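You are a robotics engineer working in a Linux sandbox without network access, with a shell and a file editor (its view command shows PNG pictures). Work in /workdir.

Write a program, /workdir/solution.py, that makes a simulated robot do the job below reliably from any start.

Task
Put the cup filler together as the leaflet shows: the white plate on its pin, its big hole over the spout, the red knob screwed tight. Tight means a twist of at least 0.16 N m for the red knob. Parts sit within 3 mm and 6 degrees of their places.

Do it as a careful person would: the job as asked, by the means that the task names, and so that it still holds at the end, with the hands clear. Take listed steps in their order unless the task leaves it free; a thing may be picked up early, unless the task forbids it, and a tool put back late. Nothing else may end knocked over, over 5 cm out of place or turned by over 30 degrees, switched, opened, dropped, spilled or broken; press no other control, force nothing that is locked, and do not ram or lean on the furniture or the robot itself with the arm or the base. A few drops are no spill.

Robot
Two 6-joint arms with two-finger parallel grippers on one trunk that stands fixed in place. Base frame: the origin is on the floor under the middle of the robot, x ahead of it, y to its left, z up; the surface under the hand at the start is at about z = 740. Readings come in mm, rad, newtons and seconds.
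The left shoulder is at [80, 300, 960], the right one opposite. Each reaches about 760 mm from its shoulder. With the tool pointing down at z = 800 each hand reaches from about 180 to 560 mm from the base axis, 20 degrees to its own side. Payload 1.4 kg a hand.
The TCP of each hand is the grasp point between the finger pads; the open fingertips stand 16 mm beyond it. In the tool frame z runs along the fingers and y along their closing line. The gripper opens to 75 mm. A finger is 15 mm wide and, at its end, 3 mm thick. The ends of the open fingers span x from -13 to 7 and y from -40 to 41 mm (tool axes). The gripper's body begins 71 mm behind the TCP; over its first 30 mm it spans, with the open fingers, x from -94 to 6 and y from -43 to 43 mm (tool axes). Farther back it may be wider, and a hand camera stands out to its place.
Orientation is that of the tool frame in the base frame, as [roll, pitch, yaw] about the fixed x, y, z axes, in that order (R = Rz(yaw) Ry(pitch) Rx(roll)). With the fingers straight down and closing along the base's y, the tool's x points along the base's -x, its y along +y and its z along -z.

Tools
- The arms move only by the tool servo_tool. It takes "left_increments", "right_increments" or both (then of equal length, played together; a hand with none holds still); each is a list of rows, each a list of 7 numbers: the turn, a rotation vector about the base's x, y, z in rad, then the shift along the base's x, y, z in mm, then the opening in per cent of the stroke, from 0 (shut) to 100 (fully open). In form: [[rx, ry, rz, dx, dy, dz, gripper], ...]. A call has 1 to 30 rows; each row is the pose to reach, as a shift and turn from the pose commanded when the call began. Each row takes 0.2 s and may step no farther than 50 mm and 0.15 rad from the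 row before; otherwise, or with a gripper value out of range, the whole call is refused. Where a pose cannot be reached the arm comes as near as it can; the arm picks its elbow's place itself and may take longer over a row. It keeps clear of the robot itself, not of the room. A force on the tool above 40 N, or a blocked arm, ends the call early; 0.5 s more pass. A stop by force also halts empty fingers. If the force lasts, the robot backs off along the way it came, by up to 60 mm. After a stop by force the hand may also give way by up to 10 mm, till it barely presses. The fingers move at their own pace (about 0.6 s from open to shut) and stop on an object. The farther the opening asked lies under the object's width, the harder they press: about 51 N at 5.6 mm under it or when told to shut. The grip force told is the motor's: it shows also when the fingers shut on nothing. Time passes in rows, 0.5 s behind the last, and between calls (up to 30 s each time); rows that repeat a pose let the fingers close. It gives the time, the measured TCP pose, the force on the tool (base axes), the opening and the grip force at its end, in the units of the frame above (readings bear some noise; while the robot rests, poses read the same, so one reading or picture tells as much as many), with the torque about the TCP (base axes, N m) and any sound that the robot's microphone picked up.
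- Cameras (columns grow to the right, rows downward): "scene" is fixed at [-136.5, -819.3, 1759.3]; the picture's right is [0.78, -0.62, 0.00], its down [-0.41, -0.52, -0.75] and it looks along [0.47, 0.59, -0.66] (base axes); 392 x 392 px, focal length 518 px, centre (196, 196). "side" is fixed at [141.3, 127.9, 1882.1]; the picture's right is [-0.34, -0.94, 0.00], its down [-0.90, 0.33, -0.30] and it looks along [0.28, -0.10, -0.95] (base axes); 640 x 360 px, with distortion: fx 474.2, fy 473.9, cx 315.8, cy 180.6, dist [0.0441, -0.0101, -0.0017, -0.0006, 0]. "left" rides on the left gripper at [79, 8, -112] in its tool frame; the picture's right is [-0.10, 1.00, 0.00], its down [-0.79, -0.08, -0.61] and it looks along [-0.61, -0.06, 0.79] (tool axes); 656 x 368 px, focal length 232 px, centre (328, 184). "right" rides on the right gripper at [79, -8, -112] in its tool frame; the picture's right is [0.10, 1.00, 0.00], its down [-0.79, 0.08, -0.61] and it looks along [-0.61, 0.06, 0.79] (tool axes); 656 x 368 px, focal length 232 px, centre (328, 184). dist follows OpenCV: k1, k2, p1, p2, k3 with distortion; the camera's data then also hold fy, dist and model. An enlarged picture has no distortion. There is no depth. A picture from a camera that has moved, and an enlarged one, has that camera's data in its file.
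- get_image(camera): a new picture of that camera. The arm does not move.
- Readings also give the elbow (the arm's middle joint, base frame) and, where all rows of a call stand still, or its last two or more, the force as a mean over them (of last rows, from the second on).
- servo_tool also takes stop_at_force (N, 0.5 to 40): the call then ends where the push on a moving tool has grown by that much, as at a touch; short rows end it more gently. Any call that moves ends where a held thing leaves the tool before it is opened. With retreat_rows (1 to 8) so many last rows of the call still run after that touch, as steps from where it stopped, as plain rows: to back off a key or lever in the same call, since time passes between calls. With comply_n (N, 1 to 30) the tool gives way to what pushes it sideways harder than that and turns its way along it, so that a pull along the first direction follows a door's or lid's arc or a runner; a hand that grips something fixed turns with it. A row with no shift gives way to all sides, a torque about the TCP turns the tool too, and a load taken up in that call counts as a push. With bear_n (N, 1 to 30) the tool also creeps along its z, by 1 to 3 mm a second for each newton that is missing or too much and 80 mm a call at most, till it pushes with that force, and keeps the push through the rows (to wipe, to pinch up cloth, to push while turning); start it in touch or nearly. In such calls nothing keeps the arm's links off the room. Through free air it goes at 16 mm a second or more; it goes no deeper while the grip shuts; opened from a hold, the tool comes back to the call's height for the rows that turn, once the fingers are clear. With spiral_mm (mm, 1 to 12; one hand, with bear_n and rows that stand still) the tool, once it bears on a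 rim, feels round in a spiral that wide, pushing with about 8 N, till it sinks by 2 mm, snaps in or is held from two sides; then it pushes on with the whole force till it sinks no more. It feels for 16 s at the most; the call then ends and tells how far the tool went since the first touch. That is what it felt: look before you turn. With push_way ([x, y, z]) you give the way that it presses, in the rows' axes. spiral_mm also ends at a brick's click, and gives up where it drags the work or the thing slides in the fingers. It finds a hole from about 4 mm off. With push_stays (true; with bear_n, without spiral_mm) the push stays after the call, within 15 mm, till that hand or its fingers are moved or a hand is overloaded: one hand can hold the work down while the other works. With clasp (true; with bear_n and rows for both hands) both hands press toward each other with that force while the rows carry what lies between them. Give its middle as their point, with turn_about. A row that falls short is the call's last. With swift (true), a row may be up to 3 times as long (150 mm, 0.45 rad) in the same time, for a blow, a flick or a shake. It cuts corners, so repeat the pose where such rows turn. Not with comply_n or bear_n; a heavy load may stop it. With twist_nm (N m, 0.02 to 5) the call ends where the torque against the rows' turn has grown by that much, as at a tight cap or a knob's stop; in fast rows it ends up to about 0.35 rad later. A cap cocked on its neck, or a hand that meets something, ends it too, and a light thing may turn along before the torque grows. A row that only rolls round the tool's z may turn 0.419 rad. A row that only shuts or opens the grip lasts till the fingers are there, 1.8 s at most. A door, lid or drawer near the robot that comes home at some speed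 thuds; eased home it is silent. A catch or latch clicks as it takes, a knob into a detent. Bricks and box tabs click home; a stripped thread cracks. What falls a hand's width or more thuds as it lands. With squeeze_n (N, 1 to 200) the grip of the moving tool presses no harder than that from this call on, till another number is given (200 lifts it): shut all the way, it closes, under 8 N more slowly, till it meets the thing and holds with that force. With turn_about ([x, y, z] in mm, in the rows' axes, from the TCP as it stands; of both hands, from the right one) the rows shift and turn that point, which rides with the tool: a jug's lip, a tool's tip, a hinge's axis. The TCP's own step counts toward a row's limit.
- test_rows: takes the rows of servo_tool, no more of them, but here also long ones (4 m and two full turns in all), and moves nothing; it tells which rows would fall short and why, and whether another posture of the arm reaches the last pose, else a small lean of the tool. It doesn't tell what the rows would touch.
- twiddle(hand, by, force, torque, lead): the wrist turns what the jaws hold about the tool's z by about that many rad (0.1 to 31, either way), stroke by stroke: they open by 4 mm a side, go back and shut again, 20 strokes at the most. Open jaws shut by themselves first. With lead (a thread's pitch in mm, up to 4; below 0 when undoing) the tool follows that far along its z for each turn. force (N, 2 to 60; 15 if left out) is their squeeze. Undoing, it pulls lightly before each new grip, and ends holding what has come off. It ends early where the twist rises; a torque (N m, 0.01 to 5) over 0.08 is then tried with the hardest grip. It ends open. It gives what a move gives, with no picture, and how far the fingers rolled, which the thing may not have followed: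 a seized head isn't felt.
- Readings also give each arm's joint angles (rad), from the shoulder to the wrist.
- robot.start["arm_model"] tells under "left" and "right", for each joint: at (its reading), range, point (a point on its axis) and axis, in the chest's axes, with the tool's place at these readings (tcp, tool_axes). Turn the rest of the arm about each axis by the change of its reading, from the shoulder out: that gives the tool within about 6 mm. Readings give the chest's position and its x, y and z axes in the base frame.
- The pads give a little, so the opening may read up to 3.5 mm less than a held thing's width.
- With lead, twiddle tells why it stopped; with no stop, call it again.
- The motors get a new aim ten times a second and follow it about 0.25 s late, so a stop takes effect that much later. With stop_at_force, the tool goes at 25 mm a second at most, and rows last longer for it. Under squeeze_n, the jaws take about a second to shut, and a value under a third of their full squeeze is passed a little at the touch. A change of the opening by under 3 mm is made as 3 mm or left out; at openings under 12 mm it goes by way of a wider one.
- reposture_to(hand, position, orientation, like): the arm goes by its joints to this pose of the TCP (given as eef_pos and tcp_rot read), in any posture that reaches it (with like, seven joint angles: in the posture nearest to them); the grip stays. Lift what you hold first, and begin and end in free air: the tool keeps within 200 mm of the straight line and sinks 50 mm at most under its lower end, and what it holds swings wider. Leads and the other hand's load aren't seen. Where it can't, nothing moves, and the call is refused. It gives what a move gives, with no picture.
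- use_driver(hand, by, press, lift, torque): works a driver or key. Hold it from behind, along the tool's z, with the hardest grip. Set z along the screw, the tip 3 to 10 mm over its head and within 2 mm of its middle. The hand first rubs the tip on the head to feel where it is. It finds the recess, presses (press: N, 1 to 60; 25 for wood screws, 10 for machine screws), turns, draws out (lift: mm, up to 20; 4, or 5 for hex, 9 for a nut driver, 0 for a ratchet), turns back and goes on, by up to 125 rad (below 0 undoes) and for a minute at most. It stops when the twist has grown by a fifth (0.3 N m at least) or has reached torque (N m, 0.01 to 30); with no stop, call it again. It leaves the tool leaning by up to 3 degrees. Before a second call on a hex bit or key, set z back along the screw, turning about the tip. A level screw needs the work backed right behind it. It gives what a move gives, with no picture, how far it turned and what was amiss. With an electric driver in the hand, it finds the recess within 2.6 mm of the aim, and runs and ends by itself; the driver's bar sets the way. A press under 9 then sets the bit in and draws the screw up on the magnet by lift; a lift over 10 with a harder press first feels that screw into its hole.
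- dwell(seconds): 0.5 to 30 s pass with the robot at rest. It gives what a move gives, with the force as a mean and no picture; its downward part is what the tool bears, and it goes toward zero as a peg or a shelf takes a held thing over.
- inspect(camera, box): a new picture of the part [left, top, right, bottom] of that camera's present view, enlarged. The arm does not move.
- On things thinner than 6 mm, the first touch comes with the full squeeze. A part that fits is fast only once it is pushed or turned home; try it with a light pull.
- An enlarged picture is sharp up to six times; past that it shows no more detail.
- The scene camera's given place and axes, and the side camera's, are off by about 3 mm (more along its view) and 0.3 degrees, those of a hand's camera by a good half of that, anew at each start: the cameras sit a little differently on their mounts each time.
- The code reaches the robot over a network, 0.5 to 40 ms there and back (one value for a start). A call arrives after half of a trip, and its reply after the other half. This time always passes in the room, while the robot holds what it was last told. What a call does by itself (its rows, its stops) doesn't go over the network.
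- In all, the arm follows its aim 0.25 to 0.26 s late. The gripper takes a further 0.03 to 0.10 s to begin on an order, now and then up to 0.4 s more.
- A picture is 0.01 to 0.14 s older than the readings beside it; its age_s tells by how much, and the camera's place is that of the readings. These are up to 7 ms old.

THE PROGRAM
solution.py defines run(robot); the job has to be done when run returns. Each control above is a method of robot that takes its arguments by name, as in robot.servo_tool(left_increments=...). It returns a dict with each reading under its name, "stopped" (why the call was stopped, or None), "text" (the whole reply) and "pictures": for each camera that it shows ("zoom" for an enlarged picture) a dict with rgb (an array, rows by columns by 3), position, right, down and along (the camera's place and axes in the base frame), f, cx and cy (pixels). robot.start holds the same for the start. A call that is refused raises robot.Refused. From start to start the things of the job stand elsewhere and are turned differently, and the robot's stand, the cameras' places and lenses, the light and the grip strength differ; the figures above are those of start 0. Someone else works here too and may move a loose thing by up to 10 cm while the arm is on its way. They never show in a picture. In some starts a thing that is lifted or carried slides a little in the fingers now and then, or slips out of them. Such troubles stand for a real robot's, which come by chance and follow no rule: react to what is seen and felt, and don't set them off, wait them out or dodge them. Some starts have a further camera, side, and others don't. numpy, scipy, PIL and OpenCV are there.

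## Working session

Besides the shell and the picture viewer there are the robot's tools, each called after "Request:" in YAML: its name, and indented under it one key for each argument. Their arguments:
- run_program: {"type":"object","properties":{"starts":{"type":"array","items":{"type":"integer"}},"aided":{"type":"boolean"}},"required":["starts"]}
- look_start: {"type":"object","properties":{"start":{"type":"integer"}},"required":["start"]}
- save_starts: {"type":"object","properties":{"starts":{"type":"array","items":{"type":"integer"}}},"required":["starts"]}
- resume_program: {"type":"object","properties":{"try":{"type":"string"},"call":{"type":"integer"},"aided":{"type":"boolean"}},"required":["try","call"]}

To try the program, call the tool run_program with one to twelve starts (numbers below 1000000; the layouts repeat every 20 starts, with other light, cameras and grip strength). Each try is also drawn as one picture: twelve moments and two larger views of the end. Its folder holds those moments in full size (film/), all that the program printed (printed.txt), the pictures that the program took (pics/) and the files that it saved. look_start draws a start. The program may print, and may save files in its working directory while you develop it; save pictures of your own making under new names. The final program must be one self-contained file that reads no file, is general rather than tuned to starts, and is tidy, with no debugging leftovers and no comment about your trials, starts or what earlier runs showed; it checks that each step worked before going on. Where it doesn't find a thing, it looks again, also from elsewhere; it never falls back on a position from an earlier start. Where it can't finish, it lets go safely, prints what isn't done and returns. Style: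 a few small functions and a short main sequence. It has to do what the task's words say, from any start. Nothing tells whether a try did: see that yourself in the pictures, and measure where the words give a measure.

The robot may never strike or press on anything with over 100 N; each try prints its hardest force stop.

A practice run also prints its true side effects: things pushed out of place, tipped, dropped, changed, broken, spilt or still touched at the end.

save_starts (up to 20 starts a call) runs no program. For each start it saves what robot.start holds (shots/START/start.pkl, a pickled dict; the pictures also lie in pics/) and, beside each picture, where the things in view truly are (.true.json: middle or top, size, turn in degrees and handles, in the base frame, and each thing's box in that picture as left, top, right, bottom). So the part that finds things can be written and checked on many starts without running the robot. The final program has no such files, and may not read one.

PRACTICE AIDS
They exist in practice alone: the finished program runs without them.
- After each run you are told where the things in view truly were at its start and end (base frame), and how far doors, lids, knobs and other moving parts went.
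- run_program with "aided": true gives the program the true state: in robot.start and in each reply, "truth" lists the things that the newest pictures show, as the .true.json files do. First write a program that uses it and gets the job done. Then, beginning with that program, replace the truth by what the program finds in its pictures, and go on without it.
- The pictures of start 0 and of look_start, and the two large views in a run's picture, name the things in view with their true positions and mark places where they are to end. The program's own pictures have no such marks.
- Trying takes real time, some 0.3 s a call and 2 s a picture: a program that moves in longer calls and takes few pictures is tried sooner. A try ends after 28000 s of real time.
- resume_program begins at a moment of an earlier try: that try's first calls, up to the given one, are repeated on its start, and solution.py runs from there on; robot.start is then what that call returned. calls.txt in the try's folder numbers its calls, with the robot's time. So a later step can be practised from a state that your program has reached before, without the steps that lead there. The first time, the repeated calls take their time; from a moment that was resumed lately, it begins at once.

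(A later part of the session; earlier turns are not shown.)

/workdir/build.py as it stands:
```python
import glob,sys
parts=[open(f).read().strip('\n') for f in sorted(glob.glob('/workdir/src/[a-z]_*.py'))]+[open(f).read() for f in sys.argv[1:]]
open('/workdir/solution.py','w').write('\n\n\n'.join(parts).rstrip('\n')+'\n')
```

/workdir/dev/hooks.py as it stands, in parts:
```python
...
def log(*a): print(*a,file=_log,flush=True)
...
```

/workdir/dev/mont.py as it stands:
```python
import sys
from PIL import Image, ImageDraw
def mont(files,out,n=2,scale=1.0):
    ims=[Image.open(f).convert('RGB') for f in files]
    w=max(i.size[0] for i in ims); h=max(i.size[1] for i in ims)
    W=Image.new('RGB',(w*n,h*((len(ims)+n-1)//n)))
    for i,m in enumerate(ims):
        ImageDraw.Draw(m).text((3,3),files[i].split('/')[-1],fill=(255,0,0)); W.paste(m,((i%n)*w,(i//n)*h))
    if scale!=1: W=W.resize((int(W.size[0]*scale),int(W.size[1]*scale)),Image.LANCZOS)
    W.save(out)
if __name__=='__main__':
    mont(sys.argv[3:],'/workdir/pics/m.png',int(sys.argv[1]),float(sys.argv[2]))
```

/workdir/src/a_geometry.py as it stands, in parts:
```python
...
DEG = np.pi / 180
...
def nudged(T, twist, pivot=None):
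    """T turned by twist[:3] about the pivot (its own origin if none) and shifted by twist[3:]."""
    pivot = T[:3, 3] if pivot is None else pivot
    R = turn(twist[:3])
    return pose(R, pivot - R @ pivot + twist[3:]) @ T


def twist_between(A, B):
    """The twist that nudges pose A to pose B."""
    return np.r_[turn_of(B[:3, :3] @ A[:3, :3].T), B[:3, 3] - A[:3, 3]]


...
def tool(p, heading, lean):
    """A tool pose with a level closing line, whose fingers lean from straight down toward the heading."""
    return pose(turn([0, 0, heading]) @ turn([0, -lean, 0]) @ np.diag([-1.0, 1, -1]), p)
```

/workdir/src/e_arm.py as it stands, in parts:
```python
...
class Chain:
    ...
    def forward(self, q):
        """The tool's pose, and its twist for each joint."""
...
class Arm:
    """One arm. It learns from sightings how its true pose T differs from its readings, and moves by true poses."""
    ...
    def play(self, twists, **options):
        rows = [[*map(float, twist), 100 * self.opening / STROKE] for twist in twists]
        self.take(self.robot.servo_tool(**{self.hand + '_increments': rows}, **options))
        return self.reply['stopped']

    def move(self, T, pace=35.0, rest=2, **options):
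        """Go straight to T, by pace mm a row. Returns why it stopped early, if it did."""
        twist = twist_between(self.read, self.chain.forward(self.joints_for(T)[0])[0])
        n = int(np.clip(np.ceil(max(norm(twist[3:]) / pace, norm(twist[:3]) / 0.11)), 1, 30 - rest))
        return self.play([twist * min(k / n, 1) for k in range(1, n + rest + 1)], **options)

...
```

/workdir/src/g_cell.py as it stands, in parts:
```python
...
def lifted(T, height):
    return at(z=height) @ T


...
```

```bash
cd /workdir/runs/007_start2; grep -n '' log.txt | sed -n '/survey/,$p' | cut -d: -f2- | cut -c1-210 | head -60; python3 ../../dev/mont.py 2 0.6 v002.jpg v003.jpg v005.jpg v009.jpg
```

```text
survey 14s [523.6  34.4] [('wheel', 581.0, -164.0, 0.89), ('bridge', 528.0, 459.0, 0.9), ('plate', 586.0, 251.0, 0.82), ('hopper', 627.0, -355.0, 0.69), ('spout', 390.0, 154.0, 0.72), ('cup', 323.0, -92.0, 0.83
plan spout [390.3 154.1] cost 0 left lean 25 head -7 -7 0.3s
    #36 r n4 by w[-0.1  0.1  0.1] d[ 0.   0.  -0.1] at [ 300. -290.  983.] lag [-0.   0.3  0. ] F[0.2, -0.8, -0.5] M[-0.04, 0.0, 0.01] gap 75.0   
    #37 l n6 by w[ -3.3 -13.8  11.7] d[  90.1 -133.6    0.1] at [388. 156. 982.] lag [-0.4  1.8 -1.5] F[-2.0, 0.9, 0.0] M[-0.04, 0.03, 0.01] gap 69.0   
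    #38 l n7 by w[ 0.2 -0.3 -0. ] d[   0.4   -2.1 -131.7] at [385. 153. 851.] lag [-2.7 -1.7  2.2] F[0.6, 1.3, 1.1] M[-0.04, -0.01, -0.04] gap 69.0   
  relook v001 True 0.77/359 part w[  0.    0.  -22.4] d[ 5.5 -5.8  0. ] arm w[-0.2 -0.3  0.1] d[ 0.1  0.  -0.9]
    #41 l n6 by w[  0.3   0.2 -22.4] d[  8.1  -2.7 -27.7] at [395. 151. 821.] lag [ 0.9  1.7 -0.7] F[-1.9, 0.7, 0.5] M[0.03, -0.01, 0.03] gap 69.0   
  relook v002 True 0.77/368 part w[-0.  -0.   0.3] d[ 1.6  0.5 -0. ] arm w[ 0.1  0.1 -0. ] d[-0.   0.   0.2]
    #44 l n5 by w[-0.5 -0.1 -0.2] d[  0.4  -1.3 -27.2] at [397. 149. 795.] lag [ 1.9 -0.6  0.8] F[-0.4, 0.9, 1.2] M[-0.02, 0.03, 0.02] gap 69.0   
  relook v003 True 0.76/380 part w[ 0.  -0.   2.5] d[ 0.2 -0.5 -0.1] arm w[ 0. -0. -0.] d[-0.1  0.1  0.2]
    #47 l n3 by w[0. 0. 0.] d[0. 0. 0.] at [397. 149. 795.] lag [-0.1 -0.5  0.4] F[-1.0, 0.9, 3.5] M[0.09, 0.04, -0.03] gap 49.8   
    #48 l n5 by w[-0. -0.  0.] d[ 0.3 -0.  29.6] at [396. 149. 823.] lag [-0.6  0.2 -2.4] F[1.0, 0.3, -2.0] M[0.02, -0.02, -0.01] gap 49.8   
    #49 r n10 by w[ 22.2 -25.4  39.3] d[104.6 215.2  -1.1] at [403. -73. 982.] lag [-2.   0.6 -1. ] F[-0.6, 0.3, 0.9] M[-0.05, 0.05, -0.06] gap 75.0   
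    #50 r n5 by w[ 0.3 -0.1  0.1] d[  1.6  -0.6 -53.9] at [407. -73. 929.] lag [1.8 0.6 1.2] F[0.3, 0.2, -0.2] M[0.0, 0.02, 0.02] gap 75.0   
    #51 l n6 by w[-0.  -0.1  0. ] d[  1.8  -0.3 113.8] at [396. 150. 938.] lag [-0.5  1.3  0.3] F[-1.3, 0.6, -1.3] M[0.04, -0.02, 0.0] gap 49.8   
    #52 l n7 by w[ 0.4  0.3 19.6] d[  81.4 -114.6    0.1] at [479.  32. 937.] lag [ 3.7 -3.  -0.6] F[-2.8, 1.9, -1.7] M[0.0, 0.0, -0.01] gap 49.8   
    #53 l n6 by w[0.4 0.2 0.4] d[ -4.9   3.4 -59.2] at [473.  37. 879.] lag [-2.   1.9  1.7] F[0.3, -0.6, -0.1] M[0.0, 0.01, 0.01] gap 49.8   
  watch v004 m0.59/427 cams ['0.73', '0.61'] OFF w[ 0.3 -0.3  0. ] d[-6.4  5.9 35.8] | arm w[ 0.1  0.2 -0.3] d[-3.7  1.  -1.3] slip w[-0.2 -0.5  3.2] d[-0.6  2.7  1.1] obs 5.6 0.4s
    #58 l n5 by w[-0.3  0.2 -3.2] d[  6.6  -5.6 -12.4] at [475.  34. 865.] lag [-0.8  1.6 -0.6] F[-3.5, 1.1, -0.2] M[0.0, 0.03, 0.04] gap 49.8   
  watch v005 m0.61/436 cams ['0.74', '0.59'] OFF w[ 0.3 -0.1  0. ] d[-1.   1.7 22.4] | arm w[ 0.1 -0.1  0.1] d[-0.4 -0.1 -0.3] slip w[0.  0.  2.8] d[-0.  -0.  -0.1] obs 0.2 0.4s
    #63 l n3 by w[-0.4  0.1 -3.3] d[ 1.  -1.4  1. ] at [477.  31. 866.] lag [ 1.6 -1.3  0.4] F[-3.2, 2.6, -1.0] M[0.0, -0.02, 0.02] gap 49.8   
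  watch v006 m0.60/433 cams ['0.72', '0.58'] OFF w[-0.4 -0.2 -0. ] d[ 1.7 -1.6 23.9] | arm w[-0.  -0.1 -0. ] d[0.1 0.1 0.2] slip w[-0.1 -0.1  2.4] d[ 0.  -0.   0.1] obs 0.0 0.5s
    #68 l n3 by w[ 0.4  0.1 -2.3] d[-1.7  1.3 -0.6] at [476.  32. 866.] lag [ 0.3 -0.4 -0.1] F[0.8, -1.4, -0.5] M[0.0, 0.0, -0.01] gap 49.8   
  watch v007 m0.61/447 cams ['0.68', '0.59'] OFF w[ 0.4  1.  -0. ] d[-0.3 -0.1 22.7] | arm w[ 0.   0.5 -0.3] d[-0.1  0.1  0.1] slip w[0.2 0.5 3.1] d[ 0.  -0.  -0.6] obs 0.2 0.5s
    #73 l n3 by w[-0.4 -1.1 -2.7] d[-0.9  0.5  0.6] at [473.  33. 865.] lag [-1.8  0.2 -1.4] F[3.4, -1.9, -1.2] M[0.02, 0.02, 0.0] gap 49.8   
  watch v008 m0.62/447 cams ['0.68', '0.59'] OFF w[0.2 0.2 0. ] d[-1.8  1.3 21.5] | arm w[0.  0.2 0.1] d[ 0.1  0.9 -0.4] slip w[ 0.  -0.1  3. ] d[ 0.2 -0.  -0. ] obs 0.1 0.5s
    #78 l n3 by w[-0.3 -0.3 -3.2] d[ 1.5 -1.   1.9] at [475.  32. 866.] lag [ 0.  -0.6 -0.1] F[-1.5, 0.2, -1.3] M[0.02, -0.02, 0.01] gap 49.8   
  watch v009 m0.61/444 cams ['0.66', '0.58'] OFF w[-0.1  0.1 -0. ] d[-0.5 -1.2 23.9] | arm w[-0.  -0.1 -0.1] d[-0.5 -0.5  0.7] slip w[-0.  0.  3.] d[ 0.1 -0.1 -0. ] obs 0.1 0.5s
    #83 l n3 by w[ 0.  -0.2 -3. ] d[ 0.2  1.3 -0.6] at [475.  34. 868.] lag [0.6 0.6 1.5] F[-3.0, 0.5, -1.4] M[0.02, 0.0, 0.0] gap 49.8   
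  watch v010 m0.63/440 cams ['0.67', '0.59'] OFF w[ 0.1 -0.4 -0. ] d[ 0.6  0.8 24.9] | arm w[ 0.1 -0.1  0.1] d[-0.3  0.   0.1] slip w[-0.  -0.   3.1] d[-0.  0.  0.] obs 0.0 0.5s
    #88 l n3 by w[-0.1  0.3 -3. ] d[-0.4 -0.5 -1.6] at [474.  33. 867.] lag [-0.5  0.2  0.5] F[-0.8, -0.7, 0.6] M[0.01, -0.01, 0.02] gap 49.8   
  watch v011 m0.62/432 cams ['0.65', '0.60'] OFF w[-0.1  0.  -0. ] d[-0.6  0.2 24.1] | arm w[-0.   0.1 -0. ] d[0.  0.  0.3] slip w[-0.   0.   3.4] d[-0.1  0.  -0. ] obs 0.1 0.5s
    #93 l n3 by w[ 0.1 -0.1 -3.5] d[ 0.4 -0.1 -0.7] at [475.  33. 865.] lag [ 0.2  0.2 -0.9] F[0.9, -0.8, 0.1] M[0.02, 0.04, 0.03] gap 49.8   
    #94 l n5 by w[ 0.2 -0.1  0.2] d[-0.3 -0.2 -8.1] at [475.  33. 858.] lag [0.2 0.4 1.1] F[0.7, 0.6, 1.5] M[0.04, 0.05, 0.02] gap 49.8   
  watch v012 m0.62/368 cams ['0.67', '0.58'] OFF w[-0.3 -0.7 -0. ] d[ 0.4  0.7 14.9] | arm w[-0.1 -0.5  0.3] d[ 0.1  0.1 -1. ] slip w[-0.1 -0.3  4.4] d[-0.2  0.3  0.6] obs 0.2 0.5s
    #99 l n7 by w[ 0.2  0.6 -4.5] d[ -0.   -0.8 -13.8] at [474.  32. 845.] lag [-0.3 -0.5  1.9] F[-2.7, 2.1, 2.6] M[-0.13, -0.41, 0.09] gap 49.8   
  watch v013 m0.67/358 cams ['0.64', '0.54'] OFF w[0.5 0.5 0. ] d[-1.3 -0.2  3.3] | arm w[0.2 0.4 0.3] d[-1.   0.3  1.1] slip w[ 0.2  0.3 -1.2] d[ 0.4 -0.4 -0.8] obs 2.0 0.5s
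    #104 l n3 by w[0. 0. 0.] d[0. 0. 0.] at [473.  33. 847.] lag [-0.3  0.   0.3] F[-0.6, -0.5, -0.4] M[0.01, 0.04, 0.01] gap 59.7   
    #105 l n6 by w[0. 0. 0.] d[ 0.5 -0.1 44.8] at [472.  32. 887.] lag [-0.6 -0.5 -5. ] F[0.5, -0.4, -1.3] M[0.0, -0.02, 0.04] gap 59.7   
plan plate [586.2 251.3] cost 8 left lean 30 head -22 -18 0.8s
    #106 r n3 by w[ 0. -0. -0.] d[ 0.4 -0.  58.7] at [402. -76. 983.] lag [-0.  -0.8  0.2] F[-0.6, 0.1, -1.4] M[0.0, 0.0, -0.04] gap 75.0   
    #107 r n12 by w[-21.9  25.5 -39.3] d[-103.1 -213.7   -3.4] at [ 301. -291.  981.] lag [ 0.8 -1.1 -1.5] F[1.7, 0.1, 0.8] M[0.02, 0.01, -0.02] gap 75.0   
    #108 l n2 by w[0. 0. 0.] d[ 0.4 -0.1 39.9] at [473.  34. 929.] lag [0.9 2.3 2.1] F[-0.6, 0.0, -1.0] M[0.0, -0.02, 0.06] gap 50.7   
    #109 l n8 by w[-2.9 -4.8 16. ] d[104.9 218.7  -3.2] at [584. 251. 925.] lag [ 0.9 -1.2 -2.1] F[5.1, 0.5, 0.8] M[0.01, 0.07, 0.0] gap 50.7   
    #110 l n6 by w[ 0.2  0.4 -0.3] d[  -2.1    0.9 -110.8] at [582. 253. 815.] lag [-1.6  0.1  1.7] F[0.2, -0.8, 0.7] M[0.03, 0.0, 0.03] gap 50.7   
  relook v014 False 0.06/386 part w[0. 0. 0.] d[0. 0. 0.] arm w[0. 0. 0.] d[0. 0. 0.]
Traceback (most recent call last):
  File "solution.py", line 1127, in run
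    for kind in KINDS[:4]+(CUP_KIND,)*3+KINDS[5:]: mount(cell,kind)
                                                   ~~~~~^^^^^^^^^^^
  File "solution.py", line 1041, in mount
    take(cell, arm, part, grip)
    ~~~~^^^^^^^^^^^^^^^^^^^^^^^
  File "solution.py", line 970, in take
    raise Trouble(f'the {kind.name} is no longer where it was')
<run_path>.Trouble: the plate is no longer where it was
```

View /workdir/pics/m.png

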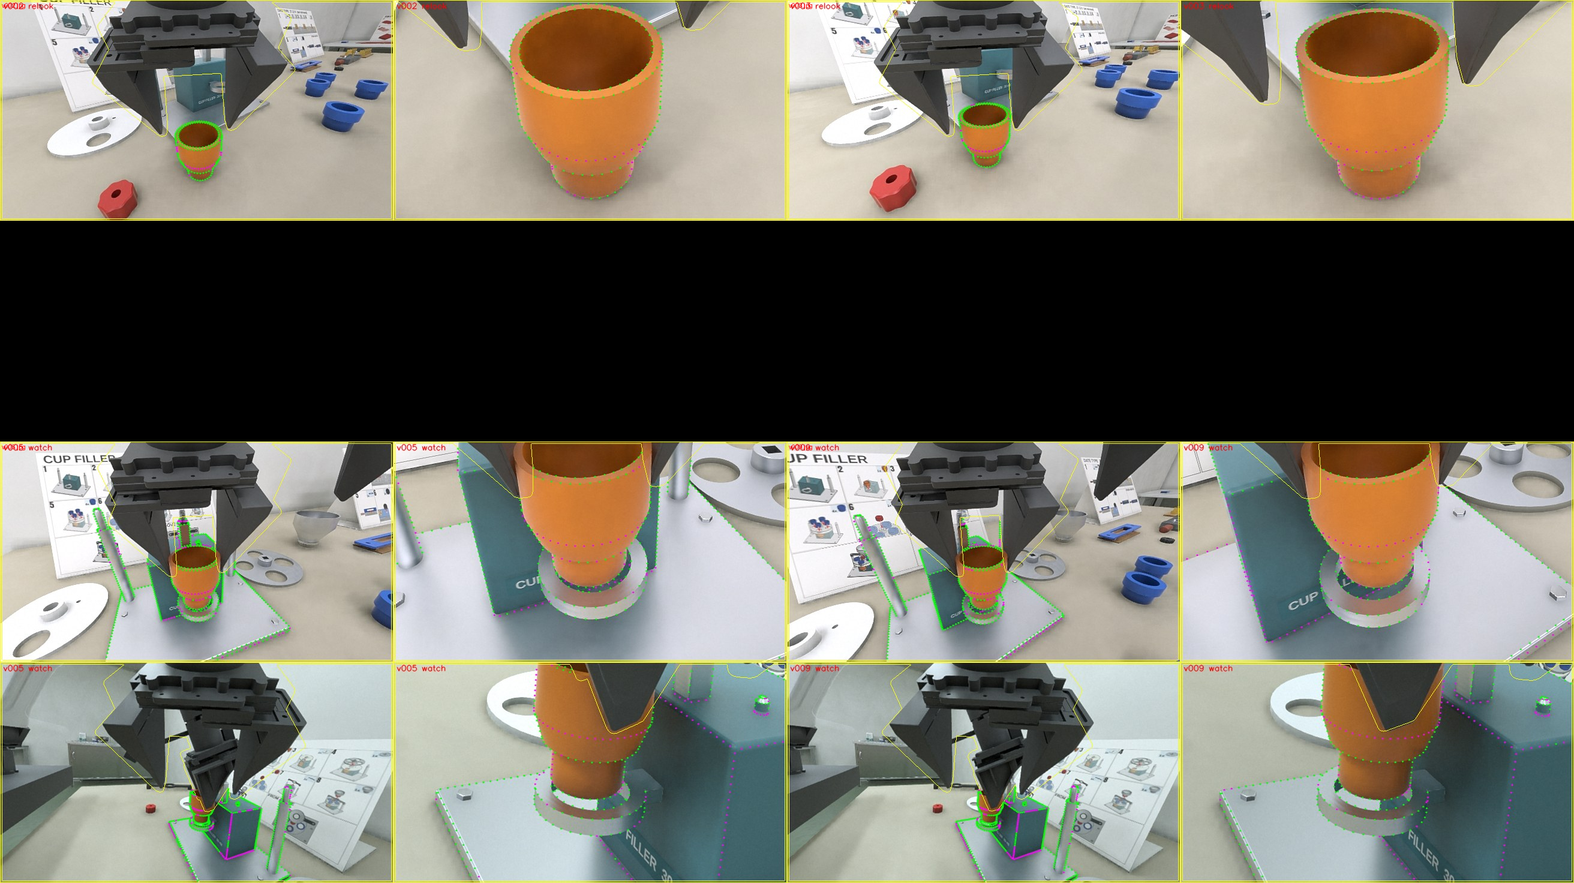

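```bash
cd /workdir; cat > dev/x3.py <<'E'
def run(robot):
    rng=np.random.default_rng(1)
    for h in('left','right'):
        a=Arm(robot,h); a.move(tool((420,200*a.side,1020),0,30*DEG))
        T0=tool((540,40,990),-20*DEG*a.side,(30 if h=='left' else 42)*DEG); a.move(T0,rest=4)
        cmd=[T0]
        def go(T,via=(),rest=2):
            a.play([twist_between(cmd[0],X) for X in [*via]+[T]*(1+rest)]); cmd[0]=T
        # the tracked command is only known up to a constant; estimate it from readings
        offs=[]
        for k in range(8):
            go(nudged(T0,np.r_[0,0,0,rng.normal(size=3)*6]),rest=4); offs.append(twist_between(cmd[0],a.read))
        off=np.mean(offs,0); log(h,'off',off[3:],np.std(offs,0)[3:])
        J=a.chain.forward(a.q)[1]
        def spiral(T,amp,n): return [nudged(T,J@np.ones(6)*amp*(-1)**k*(1-k//2*2/n/1.0)*np.array([1,1,1,1,1,1])) for k in range(n)]
        def slow(T,amp,n): return [nudged(T,J@np.ones(6)*amp*(-1)**(k//2)*(1-k/n)) for k in range(n)]
        def via(T): return [nudged(T,J@np.array([1,-1,-1,1,1,1.])*.012*t) for t in(1,1,1,.7,.4,.2,.1)]
        def down(T): return [lifted(T,z) for z in(8,8,8,6,4,2,1)]
        for name,gain,path,rest in[('rel1',1,lambda T:[],2),('rel.5',.5,lambda T:[],2),('rel1r6',1,lambda T:[],6),('rel.5r0',.5,lambda T:[],0),('dith',.7,lambda T:slow(T,.008,16),2),('via',.8,via,2),('down',.8,down,2)]:
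            E=[]
            for trial in range(5):
                G=nudged(T0,np.r_[0,0,0,rng.normal(size=3)*3]); T=G; e=[]
                for it in range(6):
                    go(T,path(T),rest); m=twist_between(a.read,nudged(G,off)); e.append(norm(m[3:5])); T=nudged(T,m*gain)
                E.append(e)
            log(h,name,'mean by iter',np.round(np.mean(E,0),2).tolist(),'p<.35',np.mean(np.array(E)[:,1:]<.35))
        go(T0)
        for k in range(10): go(T0,rest=3); log('hold',twist_between(nudged(T0,off),a.read)[3:].round(2).tolist(),a.force)
        a.move(tool((380,300*a.side,1020),0,20*DEG))
E
python3 build.py dev/hooks.py dev/x3.py
```

```text
(no output)
```

Request:
run_program:
  starts: [0,2]

```text
start 0: the program crashed; ended at 89 s after 77 calls; force stops 0; side effects: none; picture: runs/008_start0/film.png
truly, at the start (base frame, mm): orange spout middle [453.0, 249.0, 768.0], turned -100.0 degrees; white slide plate middle [600.0, 279.0, 751.0], turned -81.0 degrees; cup wheel middle [559.0, -193.0, 751.0], turned -91.0 degrees; blue dosing cup middle [426.0, -93.0, 758.0], turned -121.0 degrees; blue dosing cup middle [433.0, -192.0, 758.0], turned -78.0 degrees; blue dosing cup middle [413.0, -316.0, 758.0], turned -74.0 degrees; blue dosing cup middle [503.0, -333.0, 758.0], turned -113.0 degrees; black bridge middle [549.0, 451.0, 752.0], turned 18.0 degrees; steel hopper middle [614.0, -349.0, 786.0], turned -81.0 degrees; red knob middle [353.0, 178.0, 750.0], turned -96.0 degrees; blue clamp frame middle [555.0, -540.0, 758.0], turned -90.0 degrees; thumb nut middle [455.0, -580.0, 746.0], turned -90.0 degrees; frame rest middle [555.0, -540.0, 748.0], turned -90.0 degrees
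truly, at the end (base frame, mm): orange spout middle [453.0, 249.0, 768.0], turned -100.0 degrees; white slide plate middle [600.0, 279.0, 751.0], turned -81.0 degrees; cup wheel middle [559.0, -193.0, 751.0], turned -91.0 degrees; blue dosing cup middle [426.0, -93.0, 758.0], turned -121.0 degrees; blue dosing cup middle [433.0, -192.0, 758.0], turned -78.0 degrees; blue dosing cup middle [413.0, -316.0, 758.0], turned -74.0 degrees; blue dosing cup middle [503.0, -333.0, 758.0], turned -113.0 degrees; black bridge middle [549.0, 451.0, 752.0], turned 18.0 degrees; steel hopper middle [614.0, -349.0, 786.0], turned -81.0 degrees; red knob middle [353.0, 178.0, 750.0], turned -96.0 degrees; blue clamp frame middle [555.0, -540.0, 758.0], turned -90.0 degrees; thumb nut middle [455.0, -580.0, 746.0], turned -90.0 degrees; frame rest middle [555.0, -540.0, 748.0], turned -90.0 degrees; cup filler leaflet middle [830.0, 141.0, 873.0], turned -86.0 degrees
Traceback (most recent call last):
  File "solution.py", line 1146, in run
    go(T,path(T),rest); m=twist_between(a.read,nudged(G,off)); e.append(norm(m[3:5])); T=nudged(T,m*gain)
    ~~^^^^^^^^^^^^^^^^
  File "solution.py", line 1130, in go
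    a.play([twist_between(cmd[0],X) for X in [*via]+[T]*(1+rest)]); cmd[0]=T
    ~~~~~~^^^^^^^^^^^^^^^^^^^^^^^^^^^^^^^^^^^^^^^^^^^^^^^^^^^^^^^^
  File "solution.py", line 1078, in <lambda>
    new=lambda *a,**k:f(old,*a,**k)
                      ~^^^^^^^^^^^^
  File "solution.py", line 1086, in _
    r0=s.read; r=old(s,tws,**k); e=twist_between(nudged(r0,tws[-1]),s.read)
                 ~~~^^^^^^^^^^^
  File "solution.py", line 642, in play
    self.take(self.robot.servo_tool(**{self.hand + '_increments': rows}, **options))
              ~~~~~~~~~~~~~~~~~~~~~^^^^^^^^^^^^^^^^^^^^^^^^^^^^^^^^^^^^^^^^^^^^^^^^
Refused: row 1 steps farther than a row can; nothing moved

start 2: the program ran to its end; ended at 924 s after 464 calls; force stops 0; side effects: none; picture: runs/008_start2/film.png
truly, at the start (base frame, mm): orange spout middle [396.0, 156.0, 768.0], turned -57.0 degrees; white slide plate middle [589.0, 257.0, 751.0], turned -95.0 degrees; cup wheel middle [589.0, -157.0, 751.0], turned -103.0 degrees; blue dosing cup middle [330.0, -86.0, 758.0], turned -109.0 degrees; blue dosing cup middle [411.0, -220.0, 758.0], turned -99.0 degrees; blue dosing cup middle [330.0, -289.0, 758.0], turned -91.0 degrees; blue dosing cup middle [422.0, -309.0, 758.0], turned -113.0 degrees; black bridge middle [525.0, 465.0, 752.0], turned -14.0 degrees; steel hopper middle [635.0, -348.0, 786.0], turned -58.0 degrees; red knob middle [408.0, 246.0, 750.0], turned -59.0 degrees; blue clamp frame middle [555.0, -540.0, 758.0], turned -90.0 degrees; thumb nut middle [455.0, -580.0, 746.0], turned -90.0 degrees; frame rest middle [555.0, -540.0, 748.0], turned -90.0 degrees; cup filler leaflet middle [806.0, 101.0, 873.0], turned -90.0 degrees
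truly, at the end (base frame, mm): orange spout middle [396.0, 156.0, 768.0], turned -57.0 degrees; white slide plate middle [589.0, 257.0, 751.0], turned -95.0 degrees; cup wheel middle [589.0, -157.0, 751.0], turned -103.0 degrees; blue dosing cup middle [330.0, -86.0, 758.0], turned -109.0 degrees; blue dosing cup middle [411.0, -220.0, 758.0], turned -99.0 degrees; blue dosing cup middle [330.0, -289.0, 758.0], turned -91.0 degrees; blue dosing cup middle [422.0, -309.0, 758.0], turned -113.0 degrees; black bridge middle [525.0, 465.0, 752.0], turned -14.0 degrees; steel hopper middle [635.0, -348.0, 786.0], turned -58.0 degrees; red knob middle [408.0, 246.0, 750.0], turned -59.0 degrees; blue clamp frame middle [555.0, -540.0, 758.0], turned -90.0 degrees; thumb nut middle [455.0, -580.0, 746.0], turned -90.0 degrees; frame rest middle [555.0, -540.0, 748.0], turned -90.0 degrees
```

```bash
cd /workdir/runs; for s in 0 2; do grep -v '^    #' 008_start$s/log.txt | awk '!/hold/ || (NR%3==0)'; done
```

```text
left off [0.  0.8 0.2] [1.1 0.6 1.7]
left rel1 mean by iter [14.82, 2.95, 2.08, 2.57, 1.44, 2.58] p<.35 0.0
left rel.5 mean by iter [38.64, 18.76, 9.32, 4.97, 2.17, 1.42] p<.35 0.0
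left off [-1.5  0.3  2.1] [1.1 1.1 1.4]
left rel1 mean by iter [7.07, 1.31, 0.87, 0.99, 1.28, 1.17] p<.35 0.08
left rel.5 mean by iter [17.56, 9.15, 4.35, 2.79, 1.48, 1.21] p<.35 0.0
left rel1r6 mean by iter [23.74, 1.29, 0.95, 0.8, 1.13, 0.88] p<.35 0.12
left rel.5r0 mean by iter [23.08, 12.84, 6.23, 2.79, 1.79, 0.72] p<.35 0.0
left dith mean by iter [23.7, 7.59, 2.63, 1.14, 1.07, 0.75] p<.35 0.04
left via mean by iter [23.77, 5.21, 1.05, 0.66, 0.8, 0.87] p<.35 0.08
left down mean by iter [27.47, 5.66, 1.52, 0.76, 0.77, 1.05] p<.35 0.16
hold [-27.21, 12.68, -2.28] [4.0, -1.5, 1.1]
hold [-27.31, 12.78, -2.18] [1.3, -0.9, 0.8]
hold [-27.31, 12.78, -2.18] [2.0, -0.5, -0.6]
hold [-27.31, 12.78, -2.08] [1.6, -0.9, 0.4]
right off [-0.5 -0.1  1.1] [0.9 0.8 1.5]
right rel1 mean by iter [0.91, 0.91, 0.77, 0.86, 0.81, 0.77] p<.35 0.12
right rel.5 mean by iter [1.23, 0.57, 0.45, 0.73, 0.46, 0.79] p<.35 0.32
right rel1r6 mean by iter [0.98, 0.85, 0.66, 0.65, 0.73, 1.07] p<.35 0.16
right rel.5r0 mean by iter [0.87, 0.81, 0.61, 0.85, 0.57, 0.58] p<.35 0.2
right dith mean by iter [1.63, 0.74, 0.91, 1.04, 0.48, 0.77] p<.35 0.24
right via mean by iter [1.67, 0.85, 0.92, 0.92, 0.81, 0.75] p<.35 0.12
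right down mean by iter [1.53, 0.82, 0.49, 0.66, 0.34, 0.63] p<.35 0.16
hold [-0.95, -0.86, 0.47] [1.2, 1.4, 1.4]
hold [-0.95, -0.86, 0.47] [2.8, 1.2, -0.2]
hold [-0.95, -0.86, 0.47] [2.3, 1.5, -0.2]
hold [-0.95, -0.86, 0.57] [1.1, 1.4, 1.3]
```

```bash
cd /workdir/runs; sed -n '2,30p' 008_start0/log.txt | cut -c1-150; grep -c . 008_start2/log.txt; sed -n '240,262p' 008_start2/log.txt | cut -c1-120;  sed -n '12,14p' 008_start0/calls.txt | cut -c1-300
```

```text
    #0 l n10 by w[  0.   -0.3 -19.9] d[ 121.4 -159.7  -27.8] at [542.  40. 992.] lag [ 2.3 -0.5  2.1] F[-3.2, 1.4, -0.5] M[-0.03, -0.06, 0.0] gap 75.0
    #0 l n5 by w[0. 0. 0.] d[2.1 4.9 2. ] at [543.  45. 991.] lag [-1.6  0.8 -3.2] F[1.9, -1.1, -0.5] M[0.02, 0.0, 0.0] gap 75.0   
    #0 l n5 by w[0. 0. 0.] d[-9.9  0.5  0.7] at [531.  47. 991.] lag [-1.5  0.9 -0.4] F[7.5, -3.7, 3.5] M[0.03, 0.06, 0.05] gap 75.0   
    #0 l n5 by w[0. 0. 0.] d[ 4.6 -1.9 -0.5] at [538.  44. 995.] lag [ 2.5 -1.2  4.2] F[-3.6, 1.5, -2.1] M[-0.05, -0.01, -0.01] gap 75.0   
    #0 l n5 by w[0. 0. 0.] d[ 5.  -3.3  1.1] at [540.  42. 991.] lag [-3.8  1.9 -4.9] F[2.3, -1.8, -1.1] M[0.02, 0.05, 0.0] gap 75.0   
    #0 l n5 by w[0. 0. 0.] d[-6.2 -1.1 -6.2] at [536.  40. 988.] lag [ 2.7 -1.1  2.8] F[4.1, -1.8, 0.7] M[0.05, 0.02, -0.02] gap 75.0   
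    #0 l n5 by w[0. 0. 0.] d[8.  1.2 1.1] at [544.  41. 990.] lag [-0.7 -0.4  1. ] F[-0.6, 0.1, -0.7] M[0.0, -0.04, 0.03] gap 75.0   
    #0 l n5 by w[0. 0. 0.] d[-8.3 -1.8  1.8] at [534.  40. 989.] lag [-0.8  0.8 -2.5] F[4.6, -3.0, 0.6] M[0.01, 0.0, 0.01] gap 75.0   
    #0 l n5 by w[0. 0. 0.] d[3.  9.3 6. ] at [539.  48. 998.] lag [ 1.8 -1.1  3.2] F[-3.8, 2.9, -1.8] M[-0.01, -0.04, 0.03] gap 75.0   
left off [0.  0.8 0.2] [1.1 0.6 1.7]
    #0 l n3 by w[0. 0. 0.] d[ -6.5 -13.4  -6.6] at [532.  35. 990.] lag [-0.7  0.1 -1.7] F[0.4, -0.3, 0.3] M[-0.01, 0.02, -0.02] gap 75.0   
    #0 l n3 by w[-0.1 -0.2  0. ] d[-0.1  0.5 -0.3] at [533.  35. 989.] lag [ 0.9 -0.3 -0.3] F[4.1, -2.7, 2.2] M[-0.01, 0.0, -0.02] gap 75.0   
    #0 l n3 by w[ 0.1 -0.1  0.1] d[-0.9  0.3  0.3] at [531.  36. 990.] lag [-0.9  0.8  0. ] F[3.4, -3.1, 1.3] M[0.04, 0.06, 0.0] gap 75.0   
    #0 l n3 by w[-0.1  0.2 -0.2] d[ 0.9 -0.8 -0. ] at [533.  35. 992.] lag [1.6 0.  2.6] F[-3.9, 2.8, -2.0] M[-0.01, -0.03, -0.01] gap 75.0   
    #0 l n3 by w[ 0.2  0.7 -0.4] d[-1.6 -0.  -2.6] at [532.  35. 990.] lag [0.5 0.1 0. ] F[-6.0, 4.0, -1.4] M[-0.02, -0.1, 0.06] gap 75.0   
    #0 l n3 by w[-0.  -0.2  0.3] d[-0.5 -0.1 -0. ] at [531.  36. 987.] lag [-1.   0.6 -2.6] F[3.6, -2.4, 1.8] M[0.03, 0.02, -0.01] gap 75.0   
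    #0 l n3 by w[-0.1 -0.4  0.1] d[9.2 6.4 4. ] at [542.  40. 993.] lag [ 2.3 -2.   2.1] F[-1.6, 1.2, -0.7] M[-0.02, -0.07, 0.04] gap 75.0   
    #0 l n3 by w[ 0.2  0.6 -0.2] d[-3.7  1.3 -2.4] at [537.  42. 991.] lag [-1.9  1.   0.2] F[-3.4, 1.5, -1.5] M[0.0, -0.06, 0.01] gap 75.0   
    #0 l n3 by w[-0.3 -0.1  0.2] d[ 1.9 -1.  -0.2] at [539.  41. 991.] lag [ 0.7 -0.5 -0. ] F[-2.5, 1.8, -0.6] M[0.0, -0.06, 0.0] gap 75.0   
    #0 l n3 by w[ 0.  -0.1  0.3] d[-0.7  0.5  0. ] at [537.  41. 989.] lag [-1.8 -0.  -1.8] F[4.3, -2.2, 1.0] M[0.01, 0.02, -0.03] gap 75.0   
    #0 l n3 by w[-0.1 -0.3 -0. ] d[1.8 0.  1.8] at [540.  41. 991.] lag [ 1.2 -0.1  0.4] F[4.4, -2.3, -0.2] M[0.03, 0.04, 0.02] gap 75.0   
    #0 l n3 by w[ 0.1 -0.  -0.3] d[-1.2  0.1 -0.4] at [538.  42. 990.] lag [-1.   0.6 -0.9] F[3.5, -1.7, 1.4] M[0.0, 0.0, 0.01] gap 75.0   
    #0 l n3 by w[ 0.1 -0.   0. ] d[ 9.3 -4.9 -0.7] at [542.  40. 989.] lag [-5.1  2.8 -0.4] F[0.6, -1.0, -0.7] M[-0.02, -0.02, 0.01] gap 75.0   
    #0 l n3 by w[ 0.1  0.  -0.2] d[ 4.5 -2.5  0.2] at [541.  40. 986.] lag [-5.6  2.8 -2.8] F[1.4, -1.1, -0.9] M[0.04, 0.08, -0.01] gap 75.0   
    #0 l n3 by w[-0.1 -0.5 -0.2] d[ 5.6 -2.8  2.8] at [543.  39. 988.] lag [-3.4  1.6 -0.9] F[0.6, -0.5, -0.2] M[-0.01, 0.02, 0.02] gap 75.0   
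    #0 l n3 by w[-0.1  0.2  0.2] d[ 3.4 -1.6  0.9] at [543.  39. 988.] lag [-3.4  1.6 -0.8] F[0.8, -0.1, -0.9] M[0.01, 0.05, -0.01] gap 75.0   
    #0 l n3 by w[-0.   0.4  0.2] d[ 3.4 -1.6  0.8] at [545.  39. 990.] lag [-1.6  1.3  1.3] F[-3.2, 2.2, -0.9] M[0.0, -0.03, -0.03] gap 75.0   
    #0 l n3 by w[0.3 0.9 0.1] d[ 1.6 -1.3 -1.3] at [542.  40. 987.] lag [-4.4  2.6 -2.1] F[0.3, -0.4, -0.4] M[0.07, 0.03, 0.03] gap 75.0   
    #0 l n3 by w[-0.2 -1.  -0.1] d[-18.5  14.9  -0.5] at [525.  56. 987.] lag [1.3 0.8 0.9] F[3.0, -1.5, 1.7] M[0.01, 0.0, 0.0] gap 75.0   
500
    #0 l n4 by w[0. 0. 0.] d[0. 0. 0.] at [511.  53. 990.] lag [0. 0. 0.] F[2.3, -1.9, 0.7] M[0.03, 0.01, 0.03] gap 75.0
hold [-27.31, 12.78, -2.18] [2.3, -1.9, 0.7]
    #0 l n4 by w[0. 0. 0.] d[0. 0. 0.] at [511.  53. 990.] lag [0. 0. 0.] F[2.0, -0.5, -0.6] M[0.03, 0.03, 0.04] gap 75.
hold [-27.31, 12.78, -2.18] [2.0, -0.5, -0.6]
    #0 l n4 by w[0. 0. 0.] d[0. 0. 0.] at [511.  53. 990.] lag [0.  0.  0.1] F[0.8, -1.4, 0.9] M[0.0, -0.02, 0.07] gap 7
hold [-27.31, 12.78, -2.08] [0.8, -1.4, 0.9]
    #0 l n4 by w[0. 0. 0.] d[0. 0. 0.] at [511.  53. 990.] lag [0. 0. 0.] F[1.6, -0.8, 0.2] M[0.0, 0.04, 0.03] gap 75.0 
hold [-27.31, 12.78, -2.08] [1.6, -0.8, 0.2]
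    #0 l n4 by w[0. 0. 0.] d[0. 0. 0.] at [511.  53. 990.] lag [0. 0. 0.] F[1.6, -0.9, 0.4] M[0.02, -0.02, 0.01] gap 75.
hold [-27.31, 12.78, -2.08] [1.6, -0.9, 0.4]
    #0 l n11 by w[ 3.6 13.2 20. ] d[-131.2  246.9   30. ] at [ 382.  300. 1023.] lag [2.1 0.2 2.9] F[1.7, 1.4, 0.9] M[0.
    #0 r n7 by w[ -0.3 -30.1  -0.2] d[ 21.8  99.1 135.2] at [ 420. -199. 1018.] lag [ 0.2  0.9 -1.9] F[-1.5, -0.3, -0.7]
    #0 r n12 by w[  2.  -11.7  19.9] d[119.8 239.1 -28.1] at [540.  42. 991.] lag [0.3 2.  0.9] F[-2.6, -1.8, -2.4] M[-0
    #0 r n5 by w[0. 0. 0.] d[-3.  -2.1  3.2] at [537.  40. 992.] lag [ 0.  -0.3 -2.2] F[0.7, 0.1, -0.9] M[0.02, -0.02, 0
    #0 r n5 by w[0. 0. 0.] d[ 0.6  3.8 -4.3] at [538.  42. 991.] lag [-0.4 -1.9  3.1] F[-0.9, -0.7, 0.7] M[-0.01, -0.04,
    #0 r n5 by w[0. 0. 0.] d[-2.6 -3.6 -4.6] at [535.  38. 984.] lag [ 0.3  0.1 -2.1] F[3.1, 2.2, 0.9] M[-0.01, 0.01, -0
    #0 r n5 by w[0. 0. 0.] d[ 5.1 -4.8 -0.9] at [540.  32. 984.] lag [-0.5 -1.   0.7] F[-0.9, -0.3, -0.3] M[-0.04, 0.04,
    #0 r n5 by w[0. 0. 0.] d[8.7 6.4 6.2] at [548.  39. 993.] lag [-0.3 -0.   3.1] F[0.4, 0.8, 1.4] M[0.02, 0.0, 0.01] g
    #0 r n5 by w[0. 0. 0.] d[-5.7 -2.2 -1. ] at [543.  37. 990.] lag [ 0.4  1.  -1.7] F[-1.0, -1.6, -0.7] M[0.04, 0.01, 
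    #0 r n5 by w[0. 0. 0.] d[-0.5  4.2 -5.6] at [541.  42. 986.] lag [-1.7 -0.   0.9] F[-2.0, -1.2, -0.4] M[-0.02, 0.02,
    #0 r n5 by w[0. 0. 0.] d[ 2.4 -5.2  0.6] at [543.  36. 984.] lag [-0.2 -0.2 -2. ] F[2.1, 2.3, 0.6] M[-0.03, 0.02, 0.
right off [-0.5 -0.1  1.1] [0.9 0.8 1.5]
    #0 r n3 by w[0. 0. 0.] d[-7.7  2.4 11.2] at [537.  39. 997.] lag [2.3 0.4 1.7] F[-1.5, -1.4, -0.9] M[-0.01, 0.0, 0.0
12 19.1 s servo_tool
13 20.2 s servo_tool
14 21.4 s servo_tool
```

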